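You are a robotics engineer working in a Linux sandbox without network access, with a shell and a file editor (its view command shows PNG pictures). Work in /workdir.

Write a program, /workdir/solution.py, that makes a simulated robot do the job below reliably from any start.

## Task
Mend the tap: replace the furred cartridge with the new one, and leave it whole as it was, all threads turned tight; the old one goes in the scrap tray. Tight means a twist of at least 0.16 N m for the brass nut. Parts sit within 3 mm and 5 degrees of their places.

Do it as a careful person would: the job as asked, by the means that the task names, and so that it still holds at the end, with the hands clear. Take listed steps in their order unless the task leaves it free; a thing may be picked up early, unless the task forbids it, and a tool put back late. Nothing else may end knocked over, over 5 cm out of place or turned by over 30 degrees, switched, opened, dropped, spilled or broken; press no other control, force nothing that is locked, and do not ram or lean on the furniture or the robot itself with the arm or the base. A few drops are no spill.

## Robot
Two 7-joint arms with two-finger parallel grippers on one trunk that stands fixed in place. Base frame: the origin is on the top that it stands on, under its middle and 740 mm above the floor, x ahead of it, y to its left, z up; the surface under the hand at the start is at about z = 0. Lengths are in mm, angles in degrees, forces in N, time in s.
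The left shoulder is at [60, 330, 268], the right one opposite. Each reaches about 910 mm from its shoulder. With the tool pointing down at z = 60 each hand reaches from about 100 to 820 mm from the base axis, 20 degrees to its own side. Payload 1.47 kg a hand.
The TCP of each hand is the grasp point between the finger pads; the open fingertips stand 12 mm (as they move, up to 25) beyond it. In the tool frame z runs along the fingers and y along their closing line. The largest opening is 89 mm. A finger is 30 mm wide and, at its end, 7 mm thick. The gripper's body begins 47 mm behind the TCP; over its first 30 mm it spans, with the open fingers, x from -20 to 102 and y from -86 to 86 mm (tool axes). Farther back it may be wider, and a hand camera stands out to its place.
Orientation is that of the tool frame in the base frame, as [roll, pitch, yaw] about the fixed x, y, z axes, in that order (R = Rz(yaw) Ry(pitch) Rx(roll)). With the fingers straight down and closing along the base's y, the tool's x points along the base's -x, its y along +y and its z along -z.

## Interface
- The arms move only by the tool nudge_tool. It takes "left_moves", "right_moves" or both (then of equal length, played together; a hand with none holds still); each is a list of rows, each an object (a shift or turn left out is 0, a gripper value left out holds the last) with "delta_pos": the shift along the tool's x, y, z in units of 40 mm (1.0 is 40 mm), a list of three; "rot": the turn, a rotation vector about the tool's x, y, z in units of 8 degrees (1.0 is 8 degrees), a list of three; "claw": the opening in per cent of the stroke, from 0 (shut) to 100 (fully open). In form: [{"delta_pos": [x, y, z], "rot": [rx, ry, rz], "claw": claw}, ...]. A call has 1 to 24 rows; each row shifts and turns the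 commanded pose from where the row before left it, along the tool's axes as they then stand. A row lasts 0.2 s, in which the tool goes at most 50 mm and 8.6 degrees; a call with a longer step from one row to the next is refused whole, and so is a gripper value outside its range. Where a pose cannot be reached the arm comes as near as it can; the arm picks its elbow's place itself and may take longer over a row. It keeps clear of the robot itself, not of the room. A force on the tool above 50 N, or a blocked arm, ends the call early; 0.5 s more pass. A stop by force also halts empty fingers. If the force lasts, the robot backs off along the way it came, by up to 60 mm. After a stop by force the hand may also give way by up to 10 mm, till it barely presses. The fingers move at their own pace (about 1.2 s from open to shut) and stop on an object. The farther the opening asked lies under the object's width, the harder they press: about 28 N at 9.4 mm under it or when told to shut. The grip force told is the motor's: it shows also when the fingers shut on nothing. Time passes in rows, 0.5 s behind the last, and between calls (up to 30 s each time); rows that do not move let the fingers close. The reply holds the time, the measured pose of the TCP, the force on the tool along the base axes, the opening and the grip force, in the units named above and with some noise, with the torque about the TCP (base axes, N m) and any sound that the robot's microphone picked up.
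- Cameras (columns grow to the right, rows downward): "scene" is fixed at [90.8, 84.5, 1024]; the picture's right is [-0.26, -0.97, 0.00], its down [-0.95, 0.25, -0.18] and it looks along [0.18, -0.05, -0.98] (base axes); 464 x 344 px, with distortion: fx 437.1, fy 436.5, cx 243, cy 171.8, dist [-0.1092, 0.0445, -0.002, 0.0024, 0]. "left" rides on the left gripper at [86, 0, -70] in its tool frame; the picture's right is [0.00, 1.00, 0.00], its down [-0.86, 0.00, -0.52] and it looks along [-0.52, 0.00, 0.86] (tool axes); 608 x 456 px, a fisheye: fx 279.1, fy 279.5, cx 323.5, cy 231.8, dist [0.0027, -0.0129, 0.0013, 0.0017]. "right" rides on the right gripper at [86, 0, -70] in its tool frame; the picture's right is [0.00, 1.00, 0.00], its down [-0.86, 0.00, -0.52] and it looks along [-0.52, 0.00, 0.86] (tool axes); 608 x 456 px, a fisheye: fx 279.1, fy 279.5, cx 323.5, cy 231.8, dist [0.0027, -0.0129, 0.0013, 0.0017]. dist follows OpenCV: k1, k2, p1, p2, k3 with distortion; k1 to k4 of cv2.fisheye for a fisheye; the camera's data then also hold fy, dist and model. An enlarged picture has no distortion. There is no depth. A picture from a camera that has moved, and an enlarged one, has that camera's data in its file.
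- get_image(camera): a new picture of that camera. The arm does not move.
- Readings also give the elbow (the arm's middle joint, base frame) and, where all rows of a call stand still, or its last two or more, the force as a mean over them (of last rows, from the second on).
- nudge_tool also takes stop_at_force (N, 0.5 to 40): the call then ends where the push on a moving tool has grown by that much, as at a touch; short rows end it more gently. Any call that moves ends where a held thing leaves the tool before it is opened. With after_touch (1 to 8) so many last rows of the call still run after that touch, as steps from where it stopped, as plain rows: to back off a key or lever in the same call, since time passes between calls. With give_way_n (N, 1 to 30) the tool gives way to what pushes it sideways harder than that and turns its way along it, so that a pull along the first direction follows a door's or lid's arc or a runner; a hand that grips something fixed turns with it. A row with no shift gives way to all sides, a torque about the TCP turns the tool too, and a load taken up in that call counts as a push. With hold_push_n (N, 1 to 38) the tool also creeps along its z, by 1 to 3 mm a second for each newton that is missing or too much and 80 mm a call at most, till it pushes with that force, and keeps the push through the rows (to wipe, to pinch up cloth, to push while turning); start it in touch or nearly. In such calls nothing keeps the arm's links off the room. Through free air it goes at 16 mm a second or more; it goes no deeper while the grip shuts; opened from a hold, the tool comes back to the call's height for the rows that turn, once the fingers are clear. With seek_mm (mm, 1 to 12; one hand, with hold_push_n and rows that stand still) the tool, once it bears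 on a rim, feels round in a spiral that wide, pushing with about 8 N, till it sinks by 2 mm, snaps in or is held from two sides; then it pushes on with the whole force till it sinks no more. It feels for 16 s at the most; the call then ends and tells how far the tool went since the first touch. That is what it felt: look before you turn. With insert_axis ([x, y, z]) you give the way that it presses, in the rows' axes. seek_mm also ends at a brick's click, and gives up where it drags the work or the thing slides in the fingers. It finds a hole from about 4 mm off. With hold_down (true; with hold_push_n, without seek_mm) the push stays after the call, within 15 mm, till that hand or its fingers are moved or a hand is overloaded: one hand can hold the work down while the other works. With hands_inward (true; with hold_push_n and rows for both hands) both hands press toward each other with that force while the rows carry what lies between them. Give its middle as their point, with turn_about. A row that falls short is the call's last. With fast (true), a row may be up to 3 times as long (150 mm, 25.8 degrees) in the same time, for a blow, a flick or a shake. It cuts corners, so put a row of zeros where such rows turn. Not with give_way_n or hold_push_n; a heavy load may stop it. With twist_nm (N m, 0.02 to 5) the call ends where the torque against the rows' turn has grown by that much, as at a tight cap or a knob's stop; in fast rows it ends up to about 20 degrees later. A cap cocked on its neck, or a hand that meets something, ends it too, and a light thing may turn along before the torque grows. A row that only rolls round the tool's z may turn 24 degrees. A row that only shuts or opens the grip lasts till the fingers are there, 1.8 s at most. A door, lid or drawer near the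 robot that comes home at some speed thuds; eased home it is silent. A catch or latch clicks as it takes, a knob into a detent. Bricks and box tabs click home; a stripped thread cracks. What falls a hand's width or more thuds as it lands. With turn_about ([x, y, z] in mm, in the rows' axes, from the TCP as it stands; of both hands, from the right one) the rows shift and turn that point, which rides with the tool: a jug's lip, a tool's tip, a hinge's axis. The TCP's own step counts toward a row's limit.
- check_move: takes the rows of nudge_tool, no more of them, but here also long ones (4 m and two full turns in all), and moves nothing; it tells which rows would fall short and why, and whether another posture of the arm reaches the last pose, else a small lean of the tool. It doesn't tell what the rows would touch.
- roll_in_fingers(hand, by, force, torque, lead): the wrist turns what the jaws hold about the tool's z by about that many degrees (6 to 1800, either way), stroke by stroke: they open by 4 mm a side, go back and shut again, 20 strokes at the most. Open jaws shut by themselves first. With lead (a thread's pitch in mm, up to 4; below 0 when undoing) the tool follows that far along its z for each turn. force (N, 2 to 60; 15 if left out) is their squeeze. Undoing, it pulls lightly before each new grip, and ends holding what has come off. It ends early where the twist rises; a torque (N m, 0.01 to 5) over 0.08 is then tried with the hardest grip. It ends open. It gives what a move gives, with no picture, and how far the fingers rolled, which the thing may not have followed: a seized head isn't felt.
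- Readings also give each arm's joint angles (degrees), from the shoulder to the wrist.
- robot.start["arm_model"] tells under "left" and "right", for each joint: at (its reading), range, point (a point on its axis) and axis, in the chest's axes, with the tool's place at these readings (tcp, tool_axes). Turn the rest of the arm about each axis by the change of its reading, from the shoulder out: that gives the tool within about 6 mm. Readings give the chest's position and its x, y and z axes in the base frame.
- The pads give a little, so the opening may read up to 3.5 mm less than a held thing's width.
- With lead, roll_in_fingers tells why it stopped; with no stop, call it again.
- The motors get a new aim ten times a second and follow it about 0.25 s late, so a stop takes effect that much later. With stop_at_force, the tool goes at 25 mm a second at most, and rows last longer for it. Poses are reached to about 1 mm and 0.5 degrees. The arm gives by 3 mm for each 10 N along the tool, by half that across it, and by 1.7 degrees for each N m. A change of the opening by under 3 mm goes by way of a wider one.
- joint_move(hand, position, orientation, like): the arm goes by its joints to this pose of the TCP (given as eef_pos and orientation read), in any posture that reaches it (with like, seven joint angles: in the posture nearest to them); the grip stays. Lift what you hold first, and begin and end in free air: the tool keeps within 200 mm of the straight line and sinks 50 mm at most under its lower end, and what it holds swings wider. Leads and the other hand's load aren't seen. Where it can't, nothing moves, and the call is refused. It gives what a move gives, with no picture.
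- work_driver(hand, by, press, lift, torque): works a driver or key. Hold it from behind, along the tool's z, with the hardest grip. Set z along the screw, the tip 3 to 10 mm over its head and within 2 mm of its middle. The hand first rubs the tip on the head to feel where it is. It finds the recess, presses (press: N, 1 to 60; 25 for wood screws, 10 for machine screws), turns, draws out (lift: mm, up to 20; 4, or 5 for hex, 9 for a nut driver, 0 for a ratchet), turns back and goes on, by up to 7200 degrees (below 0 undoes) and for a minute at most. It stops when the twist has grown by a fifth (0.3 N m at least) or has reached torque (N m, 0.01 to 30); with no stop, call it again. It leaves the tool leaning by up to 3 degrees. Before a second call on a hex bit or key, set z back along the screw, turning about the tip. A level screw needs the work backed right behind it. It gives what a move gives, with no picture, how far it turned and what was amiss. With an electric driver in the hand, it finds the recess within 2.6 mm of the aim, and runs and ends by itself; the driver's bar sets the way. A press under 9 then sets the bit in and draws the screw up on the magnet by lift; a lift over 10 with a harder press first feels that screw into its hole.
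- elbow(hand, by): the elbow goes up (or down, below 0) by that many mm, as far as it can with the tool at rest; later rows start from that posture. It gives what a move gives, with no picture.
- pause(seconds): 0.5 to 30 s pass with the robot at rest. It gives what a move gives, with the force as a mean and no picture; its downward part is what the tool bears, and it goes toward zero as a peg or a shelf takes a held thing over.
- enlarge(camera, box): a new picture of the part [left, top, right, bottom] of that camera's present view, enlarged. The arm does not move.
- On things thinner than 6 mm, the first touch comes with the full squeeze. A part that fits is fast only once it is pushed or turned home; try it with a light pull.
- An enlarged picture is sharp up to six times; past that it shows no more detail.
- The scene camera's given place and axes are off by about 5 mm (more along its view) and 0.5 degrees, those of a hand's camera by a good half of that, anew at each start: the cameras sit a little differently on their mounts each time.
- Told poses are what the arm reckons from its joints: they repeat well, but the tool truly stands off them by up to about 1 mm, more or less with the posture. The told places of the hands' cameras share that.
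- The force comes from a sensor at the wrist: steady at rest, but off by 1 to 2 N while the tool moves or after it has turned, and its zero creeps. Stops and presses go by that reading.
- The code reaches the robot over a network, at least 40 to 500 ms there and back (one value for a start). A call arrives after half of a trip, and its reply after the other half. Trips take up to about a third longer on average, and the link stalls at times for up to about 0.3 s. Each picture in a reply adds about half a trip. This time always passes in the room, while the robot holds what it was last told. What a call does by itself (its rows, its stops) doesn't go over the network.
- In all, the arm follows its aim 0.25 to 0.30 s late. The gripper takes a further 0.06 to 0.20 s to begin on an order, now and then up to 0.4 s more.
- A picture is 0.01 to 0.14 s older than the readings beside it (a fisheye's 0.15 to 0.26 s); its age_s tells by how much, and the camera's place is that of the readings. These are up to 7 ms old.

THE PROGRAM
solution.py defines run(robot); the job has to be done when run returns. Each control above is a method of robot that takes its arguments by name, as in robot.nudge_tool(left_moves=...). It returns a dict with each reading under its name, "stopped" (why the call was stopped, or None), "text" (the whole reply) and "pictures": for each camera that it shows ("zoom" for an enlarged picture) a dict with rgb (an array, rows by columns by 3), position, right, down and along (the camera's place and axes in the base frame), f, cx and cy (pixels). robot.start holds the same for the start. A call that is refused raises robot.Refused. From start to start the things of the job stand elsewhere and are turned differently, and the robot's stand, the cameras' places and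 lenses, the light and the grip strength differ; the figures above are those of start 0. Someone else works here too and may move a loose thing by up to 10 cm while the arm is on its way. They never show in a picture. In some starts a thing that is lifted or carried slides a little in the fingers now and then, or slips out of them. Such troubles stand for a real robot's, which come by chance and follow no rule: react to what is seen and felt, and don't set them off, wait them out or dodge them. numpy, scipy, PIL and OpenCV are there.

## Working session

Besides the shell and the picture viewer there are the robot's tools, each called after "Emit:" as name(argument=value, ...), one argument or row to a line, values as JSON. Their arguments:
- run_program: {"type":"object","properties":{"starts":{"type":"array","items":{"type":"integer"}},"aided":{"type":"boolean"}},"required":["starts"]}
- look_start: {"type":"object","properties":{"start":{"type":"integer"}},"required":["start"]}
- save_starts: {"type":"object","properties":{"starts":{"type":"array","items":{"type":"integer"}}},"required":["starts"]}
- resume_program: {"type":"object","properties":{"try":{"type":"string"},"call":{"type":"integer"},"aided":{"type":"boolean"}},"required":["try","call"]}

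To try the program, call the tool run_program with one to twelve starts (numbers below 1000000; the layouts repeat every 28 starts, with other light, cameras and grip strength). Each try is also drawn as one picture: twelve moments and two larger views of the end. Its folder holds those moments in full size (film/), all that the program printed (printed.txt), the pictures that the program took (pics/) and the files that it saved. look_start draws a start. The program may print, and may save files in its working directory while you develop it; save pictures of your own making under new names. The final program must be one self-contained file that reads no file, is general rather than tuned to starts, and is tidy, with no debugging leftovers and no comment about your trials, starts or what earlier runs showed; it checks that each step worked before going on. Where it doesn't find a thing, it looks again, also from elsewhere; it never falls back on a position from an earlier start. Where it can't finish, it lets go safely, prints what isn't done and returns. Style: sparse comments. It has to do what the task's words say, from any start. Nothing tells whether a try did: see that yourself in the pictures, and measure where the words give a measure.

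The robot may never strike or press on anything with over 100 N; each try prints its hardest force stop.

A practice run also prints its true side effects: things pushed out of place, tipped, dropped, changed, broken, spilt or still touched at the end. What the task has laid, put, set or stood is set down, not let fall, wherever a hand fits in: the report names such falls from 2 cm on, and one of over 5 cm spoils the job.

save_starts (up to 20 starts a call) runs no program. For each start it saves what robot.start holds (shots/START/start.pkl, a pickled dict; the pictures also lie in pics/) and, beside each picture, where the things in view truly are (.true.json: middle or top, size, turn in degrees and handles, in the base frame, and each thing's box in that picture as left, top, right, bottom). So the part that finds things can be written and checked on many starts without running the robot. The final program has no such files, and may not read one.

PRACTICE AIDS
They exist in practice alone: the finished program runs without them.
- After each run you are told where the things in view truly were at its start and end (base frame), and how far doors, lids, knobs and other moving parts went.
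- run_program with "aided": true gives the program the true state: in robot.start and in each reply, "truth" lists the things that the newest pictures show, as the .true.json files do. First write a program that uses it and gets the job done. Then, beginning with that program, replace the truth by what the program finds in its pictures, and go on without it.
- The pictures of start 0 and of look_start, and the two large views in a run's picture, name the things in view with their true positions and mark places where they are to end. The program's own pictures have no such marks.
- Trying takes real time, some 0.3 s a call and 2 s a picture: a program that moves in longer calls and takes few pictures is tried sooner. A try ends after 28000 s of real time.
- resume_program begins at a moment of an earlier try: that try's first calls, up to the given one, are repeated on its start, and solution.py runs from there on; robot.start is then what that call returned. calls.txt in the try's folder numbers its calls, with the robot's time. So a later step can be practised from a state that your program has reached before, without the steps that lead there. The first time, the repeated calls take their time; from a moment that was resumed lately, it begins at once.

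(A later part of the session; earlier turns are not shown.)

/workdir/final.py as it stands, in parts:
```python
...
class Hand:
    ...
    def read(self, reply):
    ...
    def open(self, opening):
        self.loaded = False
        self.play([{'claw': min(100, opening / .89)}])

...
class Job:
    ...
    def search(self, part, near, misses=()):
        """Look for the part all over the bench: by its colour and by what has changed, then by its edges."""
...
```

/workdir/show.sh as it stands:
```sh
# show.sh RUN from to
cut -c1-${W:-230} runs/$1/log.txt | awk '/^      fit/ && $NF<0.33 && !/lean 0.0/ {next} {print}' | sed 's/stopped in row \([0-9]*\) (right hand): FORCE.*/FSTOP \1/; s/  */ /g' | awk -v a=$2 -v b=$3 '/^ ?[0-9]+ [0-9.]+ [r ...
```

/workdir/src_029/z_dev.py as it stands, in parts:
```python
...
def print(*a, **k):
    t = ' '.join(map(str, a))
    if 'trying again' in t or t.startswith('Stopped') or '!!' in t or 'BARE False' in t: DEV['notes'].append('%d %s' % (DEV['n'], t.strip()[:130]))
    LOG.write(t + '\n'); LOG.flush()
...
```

```bash
cd /workdir && W=250 sh show.sh 030_start115 47 126; echo; W=250 sh show.sh 030_start118 104 128
```

```text
 47 99.8 r [316.4 9.7 196.5] e [ -8.67 233.64 59.07] yaw 108.4 lean 0.3 F [-0.1 0. -0.3] M [ 0. -0.02 0. ] w 49.3 J7 -46 heard: thud
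!! drop park lever [316.4 9.7 196.5]
 48 101.0 r [316.4 9.8 196.5] e [ -8.67 233.74 59.07] yaw 108.4 lean 0.3 F [ 0. 0.3 -0.2] M [-0.05 -0.01 0. ] w 49.3 J7 -46 
 49 102.8 r [316.4 9.8 196.5] e [ -8.67 233.74 59.07] yaw 108.4 lean 0.3 F [ 0.1 0.1 -0.1] M [-0.01 0.02 0. ] w 0.0 J7 -46 
lever off 0: it slipped out of the fingers; trying again
## let_go cpu 10
 50 104.7 r [316.4 9.8 196.4] e [ 0. 0. -0.1] yaw 108.4 lean 0.3 F [-0.1 0.2 -0.5] M [-0.03 -0.02 0. ] w 59.5 J7 -46 
 51 106.5 r [316.7 9.8 245.7] e [0.3 0. 0.27] yaw 108.4 lean 0.3 F [ 0.1 0.4 -0.7] M [-0.05 0.01 -0.01] w 59.5 J7 -44 
## search lever cpu 10
 52 109.6 r [330.6 59.8 399.5] e [ 0.6 -0.2 -0.5] yaw 165.1 lean 20.1 F [-0.1 0.2 -0.2] M [-0.01 -0.01 0.01] w 88.7 J7 -128 
 fit n=54 pos [340.39 10.6 5. ] lean 5.6 yaw 176.7 match 0.52
 56 115.2 r [339.5 10.6 137.9] e [-0.65 -0.94 -0.1 ] yaw 176.5 lean 0.3 F [ 0.1 0.2 -0.2] M [-0.02 0.02 0. ] w 59.5 J7 -132 
 fit n=57 pos [342.73 14.07 7.01] lean 1.9 yaw 176.6 match 0.40
 fit n=57 pos [340.56 14.5 8.89] lean 1.6 yaw 176.7 match 0.38
 fit n=57 pos [340.3 15.53 26.42] lean 176.6 yaw 175.6 match 0.37
 fit n=57 pos [340.3 15.54 26.47] lean 176.6 yaw 175.6 match 0.37
 fit n=57 pos [342.24 14.6 25.13] lean 174.2 yaw 176.6 match 0.48
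 SEEN lever [307.61 16.56 18.6 ] yaw 176.6 lean 174.2 true [305.0, 16.0, 30.0] yaw -4.0 tilt 8 @115
 59 125.5 r [275.3 17.4 137.6] e [ 1.48 -1.18 -0.4 ] yaw 1.3 lean 0.3 F [ 0.6 -0.3 -0.4] M [0.03 0.08 0. ] w 59.5 J7 18 
 60 127.2 r [273.5 18. 137.5] e [-0.32 -0.58 -0.5 ] yaw -3.4 lean 0.3 F [ 0.5 0. -0.3] M [-0.01 0.06 0. ] w 59.5 J7 23 
 fit n=61 pos [336.27 13.53 24. ] lean 174.4 yaw 175.5 match 0.33
 fit n=61 pos [339.28 13.59 31.66] lean 172.5 yaw 175.9 match 0.65
 fit n=61 pos [337.84 13.48 8.22] lean 4.6 yaw 176.2 match 0.38
 fit n=61 pos [337.26 13.63 14.82] lean 6.7 yaw 176.4 match 0.58
 fit n=61 pos [339.01 13.62 14.99] lean 0.3 yaw 176.0 match 0.52
 SEEN lever [304.49 15.92 26.17] yaw 175.9 lean 172.5 true [305.0, 16.0, 30.0] yaw -4.0 tilt 8 @127
## take lever cpu 18
 62 132.8 r [353.2 13.9 137.9] e [-0.14 -0.26 0.03] yaw -4.0 lean 7.6 F [ 0.3 -0.3 -0.3] M [0.04 0.07 0. ] w 59.5 J7 16 
 63 138.0 r [340.5 12.8 37.9] e [ 0.46 -0.82 0.49] yaw -3.9 lean 7.6 F [-0.2 -0.1 0.1] M [ 0.03 -0.03 -0.01] w 59.5 J7 11 
 !! moved scrap tray [329.0, 28.0, 22.0] [335.0, 33.0, 22.0] 0
 64 143.8 r [340.6 13.2 38.8] e [ 0.45 -0.22 1.26] yaw -3.9 lean 7.6 F [0.5 0.7 2.7] M [ 0.27 0.02 -0.03] w 46.8 J7 11 
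lever off 0: the fingers did not close on it; trying again
## let_go cpu 18
 65 144.9 r [340.4 13.2 37.6] e [ 0.25 -0.22 0.06] yaw -3.9 lean 7.6 F [-0.1 0.1 0.2] M [-0.01 -0.02 -0.01] w 54.9 J7 11 
 66 148.3 r [340.1 13.4 247.4] e [-0.05 -0.02 0.05] yaw -4.0 lean 7.7 F [-0.6 -0.1 0.2] M [ 0.01 -0.08 -0.01] w 54.9 J7 23 
 68 151.1 r [285. 18.3 139.1] e [-0.24 -0.58 -0.26] yaw -4.0 lean 7.7 F [-0.1 -0.2 -0.1] M [ 0.03 -0.01 -0.01] w 60.1 J7 21 
 fit n=69 pos [338.95 14.79 31.2 ] lean 169.9 yaw 174.5 match 0.61
 fit n=69 pos [338.95 14.79 31.22] lean 169.9 yaw 174.5 match 0.61
 fit n=69 pos [336.79 15.02 14.76] lean 7.5 yaw 174.6 match 0.65
 fit n=69 pos [336.79 15.02 14.76] lean 7.5 yaw 174.6 match 0.65
 fit n=69 pos [336.77 15.04 14.79] lean 7.6 yaw 174.6 match 0.64
 SEEN lever [304.67 18. 29.08] yaw 174.6 lean 7.5 true [305.0, 18.0, 30.0] yaw -5.0 tilt 8 @151
 71 160.6 r [350.9 13. 139.5] e [-1.95 0.02 0.37] yaw 169.7 lean 7.6 F [-0.6 0.2 0.3] M [-0.01 -0.1 -0.02] w 60.1 J7 -137 
 72 162.3 r [352.7 12.9 139.6] e [-0.15 -0.08 0.47] yaw 174.5 lean 7.3 F [-0.5 0.2 0.4] M [-0.02 -0.09 -0.02] w 60.1 J7 -142 
 fit n=73 pos [337.62 15.43 12.56] lean 7.1 yaw 174.4 match 0.57
 fit n=73 pos [338.98 14.87 10.47] lean 4.8 yaw 174.6 match 0.53
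 fit n=73 pos [339.09 15.04 30.92] lean 172.8 yaw 174.6 match 0.60
 fit n=73 pos [339.62 15.12 29.76] lean 173.2 yaw 174.5 match 0.55
 fit n=73 pos [338.98 14.88 10.5 ] lean 4.8 yaw 174.6 match 0.53
 SEEN lever [304.41 18.31 25.27] yaw 174.6 lean 172.8 true [305.0, 18.0, 30.0] yaw -5.0 tilt 8 @162
 75 171.2 r [286.7 19.8 139.9] e [ 1.99 -0.52 0.88] yaw -1.0 lean 7.3 F [-0.1 0.1 0. ] M [-0.01 -0.02 -0.02] w 60.1 J7 19 
 76 173.0 r [285.1 20.3 139.7] e [ 0.39 -0.02 0.68] yaw -5.3 lean 7.1 F [0.2 0. 0.2] M [ 0.01 0.02 -0.02] w 60.1 J7 23 
 fit n=77 pos [338.99 14.88 31.41] lean 170.0 yaw 174.5 match 0.62
 fit n=77 pos [338.98 14.88 31.35] lean 170.0 yaw 174.5 match 0.62
 fit n=77 pos [336.93 15.21 14.97] lean 7.2 yaw 174.6 match 0.63
 fit n=77 pos [336.93 15.12 15.06] lean 7.2 yaw 175.3 match 0.64
 fit n=77 pos [336.93 15.24 14.99] lean 7.2 yaw 174.6 match 0.63
 SEEN lever [304.7 17.67 29.24] yaw 175.3 lean 7.2 true [305.0, 18.0, 30.0] yaw -5.0 tilt 8 @173
 79 181.7 r [350.3 12.7 139.6] e [-2.06 -0.19 0.45] yaw 170.6 lean 7.4 F [-0.3 0. 0.3] M [ 0.03 -0.05 -0.03] w 60.1 J7 -138 
 80 183.5 r [352. 12.7 139.1] e [-0.36 -0.19 -0.05] yaw 175.1 lean 7.1 F [-0.5 0.5 -0.3] M [-0.05 -0.07 -0.01] w 60.1 J7 -142 
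 fit n=81 pos [338.07 15.25 12.08] lean 6.2 yaw 174.0 match 0.55
 fit n=81 pos [336.7 15.2 14.2] lean 8.2 yaw 175.1 match 0.62
 fit n=81 pos [339.09 15.17 31.12] lean 173.0 yaw 174.6 match 0.60
 fit n=81 pos [339.96 15.46 28.14] lean 172.3 yaw 174.8 match 0.48
 fit n=81 pos [336.74 15.19 14.16] lean 8.1 yaw 174.3 match 0.61
 SEEN lever [304.74 18.03 28.91] yaw 175.1 lean 8.2 true [305.0, 18.0, 30.0] yaw -5.0 tilt 8 @184
## take lever cpu 30
 82 187.9 r [354. 14.2 139. ] e [-0.63 -0.25 -0.14] yaw 175.0 lean 8.3 F [-0.5 0.1 0.2] M [ 0.01 -0.08 -0.02] w 60.1 J7 -143 
 83 193.1 r [340.2 14.8 38.8] e [-0.16 -0.25 -0.94] yaw 175.0 lean 8.3 F [0. 0. 0.4] M [ 0.01 -0.01 0. ] w 60.1 J7 -153 
 84 198.9 r [340.1 14.7 39. ] e [-0.22 -0.29 -0.5 ] yaw 175.1 lean 8.3 F [-0.1 0.1 0.5] M [-0.02 -0.01 0.01] w 46.8 J7 -153 
lever off 0: the fingers did not close on it; trying again
## let_go cpu 30
 85 200.2 r [340.1 14.7 38.9] e [-0.22 -0.29 -0.6 ] yaw 175.1 lean 8.3 F [0. 0.3 0. ] M [-0.03 0. 0.01] w 54.9 J7 -153 
 86 203.6 r [341.4 14.9 247.2] e [ 1.08 -0.09 -0.11] yaw 175.1 lean 8.3 F [0.1 0. 0.1] M [0.01 0.01 0. ] w 54.9 J7 -127 
 88 206.4 r [354.4 14.3 139. ] e [-0.07 -0.16 -0.31] yaw 175.1 lean 8.3 F [0.5 0.3 0. ] M [-0.04 0.08 0.01] w 60.1 J7 -144 
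 fit n=89 pos [337.88 16.73 12.56] lean 6.3 yaw 173.8 match 0.53
 fit n=89 pos [338.66 17.5 10.73] lean 6.1 yaw 174.5 match 0.52
 fit n=89 pos [339. 16.54 31.38] lean 172.1 yaw 174.0 match 0.63
 fit n=89 pos [339.8 16.31 27.38] lean 170.9 yaw 174.0 match 0.55
 fit n=89 pos [337.86 16.68 12.58] lean 6.4 yaw 173.8 match 0.54
 SEEN lever [304.29 20.12 26.11] yaw 174.0 lean 172.1 true [305.0, 20.0, 30.0] yaw -6.0 tilt 8 @206
 91 215.6 r [287.4 22.1 139.8] e [ 1.67 -0.5 0.58] yaw -1.2 lean 7.8 F [ 0.8 -0.3 0.1] M [0.03 0.13 0.01] w 60.1 J7 17 
 92 217.4 r [285.5 22.6 139.8] e [-0.23 -0. 0.58] yaw -5.8 lean 8.0 F [ 0.2 -0.3 0.1] M [0.02 0.05 0. ] w 60.1 J7 21 
 fit n=93 pos [339.17 16.18 31.5 ] lean 169.9 yaw 174.0 match 0.62
 fit n=93 pos [339.16 16.18 31.47] lean 169.8 yaw 174.0 match 0.62
 fit n=93 pos [336.91 16.62 15.06] lean 7.9 yaw 174.3 match 0.64
 fit n=93 pos [336.92 16.62 15.06] lean 7.9 yaw 174.3 match 0.64
 fit n=93 pos [336.93 16.61 15.08] lean 7.9 yaw 174.3 match 0.64
 SEEN lever [304.9 19.67 29.59] yaw 174.3 lean 7.9 true [305.0, 20.0, 30.0] yaw -6.0 tilt 8 @217
 95 226.4 r [351.7 13.6 139.8] e [-1.86 0.55 0.37] yaw 169.2 lean 8.0 F [ 0. 0.2 -0.3] M [-0.03 0. 0.01] w 60.1 J7 -138 
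 96 228.2 r [353.5 12.9 139.5] e [-0.06 -0.15 0.07] yaw 174.1 lean 7.8 F [ 0.3 0.1 -0.1] M [-0.01 0.05 0. ] w 60.1 J7 -142 
 fit n=97 pos [336.66 16.63 14.72] lean 8.0 yaw 173.9 match 0.63
 fit n=97 pos [338.72 17.72 10.69] lean 6.3 yaw 174.5 match 0.52
 fit n=97 pos [338.98 16.52 31.77] lean 172.4 yaw 174.1 match 0.61
 fit n=97 pos [339.68 16.66 28.08] lean 170.9 yaw 174.1 match 0.54
 fit n=97 pos [336.66 16.63 14.73] lean 8.0 yaw 173.9 match 0.63
 SEEN lever [304.73 20.15 29.35] yaw 173.9 lean 8.0 true [305.0, 20.0, 30.0] yaw -6.0 tilt 8 @228
## take lever cpu 40
 98 232.4 r [353.5 16.3 139.3] e [-0.75 0.45 -0.15] yaw 173.9 lean 8.0 F [ 0.1 0.1 -0.1] M [-0.01 0.03 0.01] w 60.1 J7 -142 
 99 237.6 r [340.2 16.6 39.7] e [-0.07 0.13 -0.57] yaw 173.9 lean 8.0 F [ 0.1 -0.2 0. ] M [0.03 0.02 0. ] w 60.1 J7 -153 
100 243.3 r [340.2 16.6 40. ] e [-0.05 0.1 -0.13] yaw 173.9 lean 8.0 F [ 0.1 -0.1 0.4] M [0.02 0.03 0. ] w 46.8 J7 -153 
lever off 0: the fingers did not close on it; trying again
## let_go cpu 40
101 244.7 r [340.2 16.6 39.9] e [-0.05 0.1 -0.23] yaw 173.9 lean 8.0 F [ 0.2 -0.2 0. ] M [ 0.03 0.03 -0.01] w 54.9 J7 -153 
102 248.0 r [340.3 16.3 246.9] e [ 0.05 -0.2 -0.42] yaw 173.8 lean 8.2 F [-0.2 -0.2 0.1] M [ 0.03 -0.03 -0.01] w 54.9 J7 -126 
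104 250.8 r [353.9 15.2 139.3] e [-0.15 -0.65 -0.04] yaw 173.8 lean 8.1 F [0.1 0. 0.3] M [ 0. 0. -0.01] w 60.1 J7 -143 
 fit n=105 pos [337.72 19.25 13.05] lean 7.2 yaw 173.8 match 0.59
 fit n=105 pos [337.73 19.18 13.09] lean 7.1 yaw 173.8 match 0.59
 fit n=105 pos [339.26 18.79 31.24] lean 172.2 yaw 174.0 match 0.63
 fit n=105 pos [339.7 18.87 30.22] lean 172.8 yaw 174.0 match 0.60
 fit n=105 pos [338.89 18.02 10.55] lean 5.7 yaw 173.8 match 0.50
 SEEN lever [304.56 22.43 25.92] yaw 174.0 lean 172.2 true [305.0, 22.0, 30.0] yaw -6.0 tilt 9 @251
107 260.2 r [287.6 25. 139.2] e [1.74 0.27 0.04] yaw -1.3 lean 7.7 F [ 0.6 0.1 -0.3] M [-0.04 0.1 0. ] w 60.1 J7 16 
108 262.0 r [285.7 25. 138.7] e [-0.16 0.27 -0.46] yaw -5.9 lean 7.7 F [0.2 0. 0.5] M [-0.01 0.03 0.01] w 60.1 J7 20 
 fit n=109 pos [339.26 18.34 31.18] lean 169.9 yaw 173.9 match 0.60
 fit n=109 pos [339.25 18.35 31.15] lean 169.8 yaw 173.9 match 0.60
 fit n=109 pos [337.05 18.67 14.79] lean 7.7 yaw 174.8 match 0.66
 fit n=109 pos [337.06 18.67 14.8 ] lean 7.7 yaw 174.8 match 0.66
 fit n=109 pos [336.52 18.52 14.65] lean 9.3 yaw 173.3 match 0.65
 SEEN lever [304.98 21.49 29.25] yaw 174.8 lean 7.7 true [305.0, 22.0, 30.0] yaw -6.0 tilt 9 @262
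111 270.9 r [352. 16. 138.9] e [-1.55 0.17 -0.42] yaw 169.8 lean 8.0 F [ 0. -0.1 0.2] M [ 0.01 0. -0.01] w 60.1 J7 -140 
112 272.7 r [353.7 15.7 138.6] e [ 0.15 -0.13 -0.72] yaw 174.6 lean 7.6 F [ 0.1 -0.3 0.5] M [ 0.04 0.02 -0.01] w 60.1 J7 -144 
 fit n=113 pos [337.95 19.09 12.26] lean 6.8 yaw 173.7 match 0.56
 fit n=113 pos [337.95 19.1 12.26] lean 6.8 yaw 173.7 match 0.56
 fit n=113 pos [339.16 18.64 31.08] lean 172.4 yaw 173.9 match 0.61
 fit n=113 pos [340.01 18.68 27.16] lean 171.1 yaw 173.9 match 0.55
 fit n=113 pos [337.65 18.38 12.73] lean 7.1 yaw 174.4 match 0.53
 SEEN lever [304.48 22.33 25.66] yaw 173.9 lean 172.4 true [305.0, 22.0, 30.0] yaw -6.0 tilt 9 @273
115 281.8 r [287.4 24.1 139.2] e [ 1.89 -0.66 0.06] yaw -1.5 lean 7.8 F [ 0.5 -0.5 0.5] M [0.06 0.07 0. ] w 60.1 J7 16 
116 283.5 r [285.2 25.1 139. ] e [-0.31 0.34 -0.14] yaw -5.8 lean 7.7 F [ 0.3 -0.2 0.7] M [ 0.01 0.04 -0.01] w 60.1 J7 20 
 fit n=117 pos [339.1 18.31 31.28] lean 169.9 yaw 174.0 match 0.62
 fit n=117 pos [339.09 18.32 31.24] lean 169.9 yaw 174.0 match 0.62
 fit n=117 pos [336.96 18.61 14.89] lean 7.5 yaw 174.8 match 0.66
 fit n=117 pos [336.96 18.61 14.9 ] lean 7.5 yaw 174.8 match 0.66
 fit n=117 pos [336.99 18.64 14.91] lean 7.4 yaw 174.1 match 0.64
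 SEEN lever [304.82 21.43 29.21] yaw 174.8 lean 7.5 true [305.0, 22.0, 30.0] yaw -6.0 tilt 9 @284
119 292.9 r [351.5 16. 139.1] e [-1.45 0.03 -0.15] yaw 170.2 lean 7.5 F [-0.4 0.1 -0.1] M [-0.01 -0.03 -0.01] w 60.1 J7 -139 
120 294.7 r [352.7 15.9 138.8] e [-0.25 -0.07 -0.45] yaw 174.7 lean 7.7 F [ 0. -0.2 0.4] M [ 0.02 0. -0.01] w 60.1 J7 -144 
 fit n=121 pos [338.2 18.91 12.55] lean 6.4 yaw 173.6 match 0.55
 fit n=121 pos [338.17 18.89 12.62] lean 6.5 yaw 173.5 match 0.55
 fit n=121 pos [339.37 18.67 31.44] lean 172.8 yaw 174.0 match 0.60
 fit n=121 pos [340.29 18.86 27.2 ] lean 171.1 yaw 174.1 match 0.52
 fit n=121 pos [339.06 17.91 10.48] lean 5.6 yaw 173.7 match 0.48
 SEEN lever [304.74 22.41 25.77] yaw 174.0 lean 172.8 true [305.0, 22.0, 30.0] yaw -6.0 tilt 9 @295
123 304.2 r [286.3 23.3 139.1] e [ 1.5 -0.05 -0.11] yaw -1.4 lean 7.4 F [ 0.5 -0.7 0.4] M [ 0.08 0.07 -0.02] w 60.1 J7 16 
124 305.9 r [285.5 22.8 138.9] e [ 0.7 -0.55 -0.31] yaw -5.8 lean 7.6 F [ 0.3 -0.3 0.4] M [0.02 0.04 0. ] w 60.1 J7 20 
 fit n=125 pos [339.27 18.3 31.36] lean 169.9 yaw 173.8 match 0.62
 fit n=125 pos [339.26 18.31 31.32] lean 169.9 yaw 173.8 match 0.62
 fit n=125 pos [337.12 18.7 14.91] lean 7.5 yaw 174.8 match 0.65
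 fit n=125 pos [337.12 18.68 14.93] lean 7.5 yaw 174.8 match 0.65
 fit n=125 pos [337.15 18.79 14.93] lean 7.5 yaw 174.8 match 0.65
 SEEN lever [304.97 21.5 29.2 ] yaw 174.8 lean 7.5 true [305.0, 22.0, 30.0] yaw -6.0 tilt 9 @306
Stopped: the lever cannot be made out. Not done: lever off 0, lever on 0, lever off 1, lever on 1, lever off 2, lever on 2
## let_go cpu 59
126 310.9 r [285.5 22.8 138.9] e [ 0.52 -0.41 -0.23] yaw -5.8 lean 7.6 F [ 0.5 -0.3 0.4] M [ 0.03 0.09 -0.01] w 67.9 J7 20 

104 208.1 r [ 328.6 -212.9 168.8] e [ 6.77 126.05 30.81] yaw 92.4 lean 0.2 F [ 0.6 -0.3 -0.3] M [0.04 0.1 0. ] w 49.2 J7 -56 heard: thud
!! drop park lever [ 328.6 -212.9 168.8]
105 209.1 r [ 328.8 -212.4 169.1] e [ 6.97 126.55 31.11] yaw 92.4 lean 0.1 F [0.3 0. 0.2] M [0. 0.04 0.01] w 49.2 J7 -56 
106 210.8 r [ 328.5 -212.6 169.2] e [ 6.67 126.35 31.21] yaw 92.4 lean 0.1 F [ 0.4 -0.1 0.1] M [0.01 0.07 0.01] w 0.0 J7 -56 
lever off 1: it slipped out of the fingers; trying again
## let_go cpu 24
107 212.4 r [ 328.5 -212.6 169.1] e [ 0. 0. -0.1] yaw 92.4 lean 0.1 F [0.4 0. 0.2] M [0.01 0.06 0.01] w 59.6 J7 -56 
108 214.4 r [ 328.5 -212.7 245.1] e [ 0. -0.1 -0.24] yaw 92.4 lean 0.1 F [ 0.4 -0.2 0.1] M [0.03 0.05 0.01] w 59.6 J7 -55 
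## search lever cpu 24
109 217.9 r [ 330.7 -219.6 400.5] e [0.7 0.4 0.5] yaw 165.3 lean 20.2 F [1.1 1.4 1.4] M [-0.23 0.09 0.06] w 88.8 J7 -126 
 fit n=111 pos [ 257.24 -201.75 31.16] lean 90.1 yaw 88.8 match 0.62
113 231.8 r [ 287.2 -148.4 212.1] e [ 18.06 -28.95 73. ] yaw -21.4 lean 11.2 F [ 0. -0.8 -0.6] M [0.13 0. 0.02] w 35.5 J7 44 
114 235.2 r [ 270.2 -119.5 138.8] e [ 1.06 -0.05 -0.3 ] yaw -91.4 lean 7.7 F [0.4 0.2 0.2] M [-0.01 0.07 0. ] w 35.5 J7 116 
 fit n=115 pos [ 259.51 -203.76 29.68] lean 89.6 yaw 88.8 match 0.49
 fit n=115 pos [ 259.23 -203.14 33.45] lean 89.6 yaw 88.8 match 0.64
 fit n=115 pos [ 276.04 -203.98 30.42] lean 90.4 yaw 87.4 match 0.42
 fit n=115 pos [ 276.12 -203.43 33.27] lean 90.1 yaw 89.2 match 0.47
 fit n=115 pos [ 259.63 -203.15 32.78] lean 88.3 yaw 87.9 match 0.70
 SEEN lever [ 270.75 -172.49 19.29] yaw 87.9 lean 88.3 true [269.0, -169.0, 29.0] yaw -91.0 tilt 90 @235
## take lever cpu 36
116 240.6 r [ 267.7 -156.1 139.3] e [ 0.18 -0.1 0.3 ] yaw -92.3 lean 24.2 F [1.1 0.3 0.3] M [-0.01 0.16 -0.07] w 35.5 J7 124 
117 245.6 r [ 269.1 -197. 47.7] e [-0.25 0.13 0.65] yaw -92.3 lean 24.2 F [-0.3 -0.1 -0.2] M [-0.01 -0.04 0.02] w 35.5 J7 127 
118 251.2 r [ 269.1 -196.9 47.8] e [-0.19 0.2 0.59] yaw -92.3 lean 24.2 F [ 0. -0.2 0.2] M [ 0.02 0.03 -0.01] w 22.6 J7 127 
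lever off 1: the fingers did not close on it; trying again
## let_go cpu 36
119 252.2 r [ 269.1 -196.9 47.8] e [-0.19 0.2 0.59] yaw -92.3 lean 24.2 F [-0.4 -0.2 -0.4] M [ 0. -0.05 0.02] w 30.3 J7 127 
120 255.4 r [ 269.5 -197.8 250.1] e [ 0.21 -0.7 0.23] yaw -92.2 lean 24.1 F [ 0.1 0. -0.2] M [-0.02 0.01 -0.01] w 30.3 J7 113 
122 258.2 r [269.4 -82.7 142. ] e [ 0.16 -0.38 0.13] yaw -92.2 lean 24.2 F [ 0.1 0.1 -0.1] M [-0.02 0.02 -0.01] w 35.5 J7 132 
 fit n=123 pos [ 261.65 -203.46 33.87] lean 89.6 yaw 87.8 match 0.58
 fit n=123 pos [ 261.62 -203.26 35. ] lean 89.5 yaw 87.8 match 0.55
 fit n=123 pos [ 278.21 -203.14 35.5 ] lean 89.4 yaw 88.4 match 0.55
 fit n=123 pos [ 278.22 -202.93 35.96] lean 89.4 yaw 88.4 match 0.56
 fit n=123 pos [ 261.59 -203.42 34.07] lean 90.0 yaw 88.2 match 0.62
 SEEN lever [ 272.61 -170.23 29.27] yaw 88.2 lean 90.0 true [272.0, -169.0, 29.0] yaw -92.0 tilt 90 @258
## take lever cpu 39
124 263.6 r [ 271.7 -188.6 141.6] e [-0.29 -0.32 -0.3 ] yaw -91.7 lean 8.1 F [-0.4 -0.3 -0.1] M [ 0.04 -0.06 0.01] w 35.5 J7 107 
125 268.2 r [ 271.4 -201.6 49.6] e [-0.24 -0.05 0.38] yaw -91.7 lean 8.1 F [ 0.2 0. -0.2] M [-0.01 0.03 -0.01] w 35.5 J7 109 
126 273.8 r [ 271.3 -201.6 49.6] e [-0.28 -0.04 0.29] yaw -91.7 lean 8.1 F [-0.1 0. -0.2] M [ 0. -0.02 0.02] w 22.9 J7 109 
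lever off 1: the fingers did not close on it; trying again
## let_go cpu 39
127 275.0 r [ 271.3 -201.6 49.5] e [-0.28 -0.04 0.19] yaw -91.7 lean 8.1 F [-0.2 -0.1 -0.3] M [ 0.01 -0.02 0. ] w 30.3 J7 109 
128 278.2 r [ 271.6 -201.5 247.4] e [0.02 0.06 0.21] yaw -91.6 lean 8.1 F [ 0. 0.1 -0.2] M [-0.03 0.01 -0.01] w 30.3 J7 104 
```

```bash
cd /workdir && cat > t21.py <<'EOF'
import glob,re,numpy as np
n=0;runs=0
for d in sorted(glob.glob('runs/0[1-3]*_start*')):
    try: L=open(d+'/log.txt').read().split('\n')
    except: continue
    runs+=1
    step=''; rec=[]
    for i,l in enumerate(L):
        if l.startswith('##'): step=l[3:].split(' cpu')[0]
        m=re.match(r' *(\d+) +([\d.]+) r \[(.*?)\].* w ([\d.]+)',l)
        if m: rec.append((int(m[1]),float(m[2]),np.array(m[3].split(),float),float(m[4]),step,l))
        if 'slipped out' in l and not any('!! drop' in x for x in L[max(0,i-4):i]):
            k=len(rec)-2
            w=rec[k][3]
            while k>0 and abs(rec[k-1][3]-w)<3: k-=1
            path=sum(np.linalg.norm(a[2]-b[2]) for a,b in zip(rec[k:],rec[k+1:]))
            print(d[5:],step,'grip at',rec[k][2].round(),'lost at',rec[-1][2].round(),'dt %.1f path %.0f calls %d'%(rec[-1][1]-rec[k][1],path,len(rec)-1-k), re.search(r'in row \d+',rec[-1][5]) and re.search(r'in row \d+',rec[-1][5])[0]); n+=1
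print(n,runs)
EOF
python3 t21.py
```

```text
021_start58 take nut grip at [ 409. -396.   37.] lost at [ 411. -396.  186.] dt 2.2 path 149 calls 1 in row 8
021_start59 unscrew  grip at [309. 209. 167.] lost at [310. 209. 261.] dt 8.4 path 94 calls 4 in row 6
021_start59 unscrew  grip at [310. 212. 169.] lost at [312. 211. 169.] dt 2.6 path 2 calls 1 in row 10
021_start60 take nut grip at [ 359. -384.   36.] lost at [ 359. -384.  170.] dt 2.0 path 134 calls 1 in row 8
021_start67 park lever grip at [270.  45. 197.] lost at [ 309. -380.   89.] dt 18.6 path 776 calls 6 in row 11
021_start67 park lever grip at [ 303. -351.   24.] lost at [366. -98. 368.] dt 27.9 path 694 calls 5 in row 7
021_start69 park cap grip at [300.  70. 218.] lost at [ 312. -204.  165.] dt 11.7 path 395 calls 4 in row 19
025_start56 park cap grip at [ 383. -228.   28.] lost at [ 312. -276.  152.] dt 17.2 path 411 calls 3 in row 22
025_start62 park nut grip at [ 168. -120.   36.] lost at [ 444. -420.  141.] dt 17.7 path 752 calls 3 in row 24
025_start62 take nut grip at [ 169. -119.   36.] lost at [ 168. -120.  254.] dt 2.9 path 218 calls 1 in row 12
025_start62 park nut grip at [ 172. -110.   37.] lost at [ 445. -421.  200.] dt 19.2 path 697 calls 4 in row 14
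025_start62 park nut grip at [ 443. -424.   31.] lost at [ 444. -422.  178.] dt 13.6 path 282 calls 3 in row 16
027_start56 park cap grip at [ 311. -278.   28.] lost at [ 383. -228.   76.] dt 10.5 path 258 calls 3 in row 15
027_start60 park shroud grip at [ 294. -327.   34.] lost at [ 300. -339.   76.] dt 2.6 path 43 calls 1 in row 11
027_start62 park nut grip at [ 169. -120.   38.] lost at [ 245. -240.  150.] dt 9.5 path 181 calls 1 in row 9
028_start86 mount nut grip at [ 252. -107.   45.] lost at [274. -80. 252.] dt 2.3 path 211 calls 1 in row 8
028_start91 park lever grip at [302.  98. 197.] lost at [359. -99. 190.] dt 6.7 path 246 calls 2 in row 10
030_start113 park lever grip at [292. -34.  58.] lost at [296. -59. 272.] dt 3.1 path 215 calls 1 in row 9
030_start116 mount lever grip at [ 444. -296.   25.] lost at [ 410. -209.  166.] dt 2.0 path 169 calls 1 in row 8
19 51
```

```bash
cd /workdir && W=250 sh show.sh 030_start119 183 236 | cut -c1-220; echo; W=250 sh show.sh 030_start120 195 215 | cut -c1-250
```

```text
183 371.7 r [331. 4.4 245.5] e [-83.91 282.51 107.57] yaw 117.3 lean 0.2 F [0.2 0.1 0.1] M [-0.03 0.03 0. ] w 0.0 J7 -68 
lever off 1: it slipped out of the fingers; trying again
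## let_go cpu 48
184 373.5 r [331. 4.3 245.5] e [ 0. -0.1 0. ] yaw 117.3 lean 0.2 F [0. 0.2 0.2] M [-0.04 -0.01 0. ] w 59.5 J7 -68 
185 374.3 r [331. 4.3 245.5] e [ 0. -0.1 0. ] yaw 117.3 lean 0.2 F [0. 0.2 0.1] M [-0.04 0.01 0. ] w 59.5 J7 -68 
## search lever cpu 48
186 377.1 r [329.4 59. 400.2] e [-0.6 -1. 0.2] yaw 165.0 lean 20.1 F [-0.5 0.4 0.6] M [-0.05 -0.08 0.11] w 88.3 J7 -115 
 fit n=188 pos [274.31 -61.57 36.35] lean 172.3 yaw -70.2 match 0.60
190 382.1 r [ 301.1 -112.3 140.6] e [0.3 0.41 0.17] yaw 110.2 lean 7.7 F [0.1 0.1 0.4] M [ 0. 0.01 -0.01] w 59.5 J7 -66 
 fit n=191 pos [275.42 -63.53 34.56] lean 171.9 yaw -68.7 match 0.49
 fit n=191 pos [275.39 -63.64 33.43] lean 172.8 yaw -68.9 match 0.50
 fit n=191 pos [274.58 -65.76 16.77] lean 7.9 yaw -70.2 match 0.40
 fit n=191 pos [274.56 -65.78 16.86] lean 8.1 yaw -70.1 match 0.40
 fit n=191 pos [275.31 -63.64 33.64] lean 173.8 yaw -70.2 match 0.46
 SEEN lever [287.1 -96.26 26.77] yaw -68.9 lean 172.8 true [288.0, -94.0, 41.0] yaw 112.0 tilt 153 @382
## take lever cpu 54
192 389.1 r [279.7 -50.3 141.1] e [-0.05 0.56 0.61] yaw 111.2 lean 7.3 F [-0.1 -0.2 0. ] M [ 0.03 -0.01 0. ] w 59.5 J7 -59 
193 394.1 r [275.9 -62.5 38.4] e [ 0.28 0.45 -0.79] yaw 111.2 lean 7.3 F [-0.1 0.2 0.4] M [-0.02 -0.01 0.01] w 59.5 J7 -53 
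194 396.0 r [276.1 -62.8 38.6] e [ 0.41 0.04 -0.39] yaw 111.2 lean 7.1 F [-0.2 0.4 0.4] M [-0.01 -0.02 0.01] w 44.0 J7 -54 
## turn_over lever cpu 54
195 401.4 r [340.4 -47.8 331.5] e [-29.05 -7.92 -37.75] yaw -28.0 lean 3.7 F [ 0. -0.2 -1.2] M [ 0.04 -0.02 -0.08] w 44.0 J7 64 
196 404.6 r [369.3 -41.2 368.8] e [-0.15 -1.32 -0.45] yaw -89.6 lean 0.2 F [ 0.1 -0.2 -1. ] M [ 0.02 0.01 -0.04] w 44.0 J7 126 
 fit n=197 pos [369.83 -42.96 364.8 ] lean 162.6 yaw 89.7 match 0.48
 fit n=197 pos [369.83 -42.96 364.79] lean 162.5 yaw 89.7 match 0.48
 fit n=197 pos [369.89 -43.47 364.06] lean 158.4 yaw 89.1 match 0.54
 HELD lever True [ 1.48 -0.52 4.6 ] [ -1.6 158.38 0.36] true [370.0, -7.0, 368.0] yaw -90.0 tilt 159 @405
198 415.5 l [371.8 96.4 404.2] e [ 111.75 -463.9 4. ] yaw 89.7 lean 68.6 F [ 0.1 -0.1 0.2] M [-0.07 0.03 -0.04] w 88.8 J7 72 
199 419.2 l [370.3 31. 377.7] e [-0.54 -0.28 -0.61] yaw 89.6 lean 68.6 F [-0.3 0.1 0. ] M [-0.01 -0.02 0.03] w 49.9 J7 71 
200 420.9 l [370.6 30.5 377.6] e [ 0.03 -0.64 -0.41] yaw 89.9 lean 68.4 F [-1.5 -0.2 0.1] M [ 0. 0.01 -0.07] w 17.9 J7 72 
201 422.0 r [368.9 -40.7 368.8] e [-0.52 -0.49 -0.34] yaw -89.8 lean 0.2 F [0.1 0. 0. ] M [ 0.01 0.01 -0.02] w 60.0 J7 126 
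202 423.6 r [369.8 -40.4 424.3] e [-0.2 -0.55 0. ] yaw -89.7 lean 0.2 F [0.3 0.2 0.2] M [-0.01 0.04 -0.03] w 60.0 J7 127 
 !! moved tap lever [370.0, -7.0, 367.0] [370.0, -4.0, 359.0] 22
203 427.2 l [371. 30.5 377.6] e [ 0.43 -0.64 -0.41] yaw -90.4 lean 68.3 F [-0.4 -0.1 0.1] M [ 0.19 -0.05 0.02] w 17.9 J7 -107 
 fit n=204 pos [369.83 -31.58 336.89] lean 24.1 yaw 87.9 match 0.69
 fit n=204 pos [369.83 -31.58 336.9 ] lean 24.1 yaw 87.9 match 0.69
 fit n=204 pos [369.57 -38.53 352.36] lean 155.5 yaw 87.6 match 0.59
 fit n=204 pos [369.56 -38.52 352.34] lean 155.4 yaw 87.6 match 0.59
 fit n=204 pos [369.99 -31.44 336.91] lean 24.6 yaw 88.8 match 0.64
 SEEN lever [370.78 -4.8 359.86] yaw 87.9 lean 24.1 true [370.0, -4.0, 359.0] yaw -91.0 tilt 22 @427
205 432.2 r [369.1 -31.9 424.3] e [-0.73 -0.32 0. ] yaw -89.7 lean 0.2 F [0. 0.2 0. ] M [-0.01 -0.02 -0.03] w 60.0 J7 129 
206 435.6 r [369.6 -32.2 363.2] e [-0.23 -0.62 0.5 ] yaw -89.8 lean 0.2 F [-0.1 0. 0.1] M [ 0.01 -0.02 0. ] w 60.0 J7 127 
207 437.6 r [369.4 -32.2 363.3] e [-0.37 -0.46 0.48] yaw -89.8 lean 0.2 F [-0.5 -0.1 0.2] M [ 0. -0.04 0.03] w 44.0 J7 127 
208 439.0 l [371. 30.5 377.6] e [ 0.43 -0.64 -0.41] yaw -90.1 lean 68.3 F [-0.8 -0.2 -0.5] M [ 0.07 -0.08 0.07] w 50.4 J7 -107 
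209 441.2 l [372.5 95.8 403.3] e [ 1.05 -0.48 -0.31] yaw -90.1 lean 68.3 F [-0.3 0. -0.1] M [ 0.11 -0.04 0. ] w 50.4 J7 -106 
210 444.2 l [260.1 560.2 400.4] e [-111.7 464.08 -3.11] yaw -179.9 lean 0.1 F [-0.6 0.1 0.2] M [ 0.07 -0.11 0.02] w 50.4 J7 -164 
## park lever cpu 63
212 449.0 r [ 407.5 -265.8 141.2] e [-0.26 0.24 -0.36] yaw -60.2 lean 24.0 F [ 0.3 0.1 -0.1] M [-0.05 0.03 -0.07] w 44.0 J7 98 
 BARE False (array([ 300., -300., 0.]), 62.738192604276705)
215 452.1 r [ 397. -332.2 141.7] e [ 0.05 -0.07 0.14] yaw -57.3 lean 23.9 F [ 0.1 0.2 -0.2] M [-0.06 0. -0.07] w 44.0 J7 86 
 BARE False (array([ 480., -252., 0.]), 62.738192604276705)
218 455.4 r [ 479.5 -362.2 141.5] e [-0.26 -0.16 -0.06] yaw -59.8 lean 23.9 F [ 0.1 0. -0.2] M [-0.04 -0.01 -0.06] w 44.0 J7 89 
 BARE False (array([ 372., -396., 0.]), 62.738192604276705)
221 458.7 r [ 452.8 -448.7 141.4] e [-0.57 -0.46 -0.16] yaw -60.2 lean 23.9 F [ 0.4 -0.2 0. ] M [-0.01 0.06 -0.07] w 44.0 J7 77 
 BARE False (array([ 540., -372., 0.]), 62.738192604276705)
224 462.1 r [ 372. -421.9 141.5] e [ 0.24 0.14 -0.06] yaw -60.2 lean 23.9 F [ 0.3 -0.1 0. ] M [-0.02 0.02 -0.07] w 44.0 J7 74 
 BARE False (array([ 264., -456., 0.]), 62.738192604276705)
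Stopped: there is no room for the lever. Not done: lever off 1, lever on 1, lever off 2, lever on 2
## let_go cpu 67
## park lever cpu 67
227 465.6 r [ 515.9 -482.1 141.5] e [ 0.14 -0.06 -0.06] yaw -60.2 lean 23.9 F [ 0.1 -0.1 -0.2] M [-0.03 -0.02 -0.06] w 44.0 J7 75 
 BARE False (array([ 408., -516., 0.]), 62.738192604276705)
230 471.2 r [ 80.6 -495.9 248.5] e [-0.48 0.24 -1.06] yaw -117.2 lean 23.9 F [-0.1 -0.1 -0.2] M [-0.08 -0.01 0. ] w 44.0 J7 75 
 BARE False (array([ 192., -528., 0.]), 62.738192604276705)
233 474.6 r [ 140.1 -445.9 249.1] e [-343.77 -288.95 -0.46] yaw -121.9 lean 24.1 F [-0.2 0.2 0. ] M [-0.1 -0.02 0.01] w 44.0 J7 135 right hand out of reach, approached as far as the arm can: row 4 (row 4: the arm would m
234 475.4 r [ 140.1 -445.9 249. ] e [ 0. 0. 249.] yaw -121.9 lean 24.2 F [ 0.1 -0.1 0.1] M [ 0.01 0. -0.01] w 44.0 J7 135 right hand out of reach, approached as far as the arm can: row 1 (row 1: the arm would meet the ro
235 476.5 r [ 140.2 -446.1 249.9] e [ 0.1 -0.2 0.9] yaw -121.9 lean 24.2 F [0.2 0. 0. ] M [-0.01 0.03 -0.02] w 60.5 J7 135 heard: thud
 !! moved tap lever [80.0, -647.0, -197.0] [-17.0, -1116.0, -730.0] 0
236 478.1 r [ 140.9 -446.2 340.3] e [ 0.8 -0.3 0.83] yaw -121.9 lean 24.2 F [ 0. 0.2 -0.1] M [-0.03 0.01 0. ] w 60.5 J7 132 heard: thud, thud

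195 454.8 r [331.4 61.5 245.6] e [ 9.36 303.07 107.68] yaw 91.9 lean 0.1 F [ 0. -0.3 -0.4] M [0.03 0. 0.01] w 49.3 J7 -37 heard: thud
!! drop park lever [331.4 61.5 245.6]
196 455.9 r [331.6 61.8 245.6] e [ 9.56 303.37 107.68] yaw 91.9 lean 0.1 F [-0.2 -0.2 -0.5] M [ 0.02 -0.03 0.01] w 49.3 J7 -37 
197 457.6 r [331.6 61.8 245.6] e [ 9.56 303.37 107.68] yaw 91.9 lean 0.1 F [-0.2 0.3 -0.5] M [-0.05 -0.03 0.01] w 0.0 J7 -37 
lever off 2: it slipped out of the fingers; trying again
## let_go cpu 97
198 459.3 r [331.6 61.8 245.5] e [ 0. 0. -0.1] yaw 91.9 lean 0.1 F [-0.3 0.1 -0.6] M [-0.02 -0.05 0.01] w 59.7 J7 -37 
199 460.2 r [331.6 61.8 245.5] e [ 0. 0. -0.1] yaw 91.9 lean 0.1 F [-0.1 0. -0.8] M [-0.01 -0.01 0.01] w 59.7 J7 -37 
## search lever cpu 97
200 463.7 r [330.4 59.6 400.7] e [ 0.4 -0.4 0.7] yaw 165.0 lean 19.8 F [ 0. 0.5 -1.2] M [-0.07 0.02 0.05] w 88.4 J7 -123 
 fit n=202 pos [278.15 189.79 71.43] lean 90.3 yaw 176.4 match 0.59
 check: right hand would fall short: row 1, 2 (row 1: the arm would meet the other arm; short by 24.0 mm and 19.0 degrees; no clear posture reaches 
 check: right hand would fall short: row 2 (row 2: the arm would meet the other arm; short by 167.0 mm and 1.0 degrees; no clear posture reaches the
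206 480.4 r [208.6 163.4 187.1] e [ 25.73 -21.64 45.76] yaw 25.7 lean 19.7 F [ 0. -0.3 -0.5] M [ 0.04 -0.01 0.01] w 36.0 J7 67 right hand out of reach, approached as far as the arm can: row 20 (row 20: the arm would meet the other arm; short by 1
lever off 2: the hand did not get there; trying again
## let_go cpu 108
207 481.6 r [208.6 163.4 187. ] e [ 0. 0. -0.1] yaw 25.7 lean 19.7 F [-0.1 -0.3 -0.4] M [ 0.04 -0.04 0. ] w 44.1 J7 67 
208 483.4 r [208.2 162.8 248.6] e [-0.4 -0.6 -0.28] yaw 25.7 lean 19.8 F [-0.3 -0.7 -0.7] M [ 0.1 -0.06 0.02] w 44.1 J7 64 
 check: right hand would fall short: row 1, 2 (row 1: the arm would meet the other arm; short by 35.0 mm and 30.0 degrees; no clear posture reaches 
 check: right hand would fall short: row 2 (row 2: the arm would meet the other arm; short by 166.0 mm and 1.0 degrees; no clear posture reaches the
212 485.1 r [199.4 171.2 210.2] e [ 16.53 -13.84 68.86] yaw 15.4 lean 19.7 F [-0.1 -0.3 -0.8] M [ 0.04 -0.04 0.01] w 36.0 J7 78 right hand out of reach, approached as far as the arm can: row 3 (row 3: the arm would meet the other arm; short by 16.
lever off 2: the hand did not get there; trying again
## let_go cpu 108
213 486.2 r [199.4 171.2 210.3] e [0. 0. 0.1] yaw 15.4 lean 19.7 F [-0.6 -0.4 -0.7] M [ 0.05 -0.11 0.01] w 44.1 J7 77 
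214 487.1 r [199.4 171.2 212.8] e [ 0. 0. -36.11] yaw 15.4 lean 19.7 F [-0.3 -0.3 -0.7] M [ 0.04 -0.07 0.01] w 44.1 J7 77 right hand out of reach, approached as far as the arm can: row 1 (row 1: the arm would meet the other arm; short by 11.
 check: right hand would fall short: row 1, 2 (row 1: the arm would meet the other arm; short by 71.0 mm and 44.0 degrees; no clear posture reaches 
 check: right hand would fall short: row 1, 2 (row 1: the arm would meet the other arm; short by 5.0 mm and 2.0 degrees; no clear posture reaches th
```

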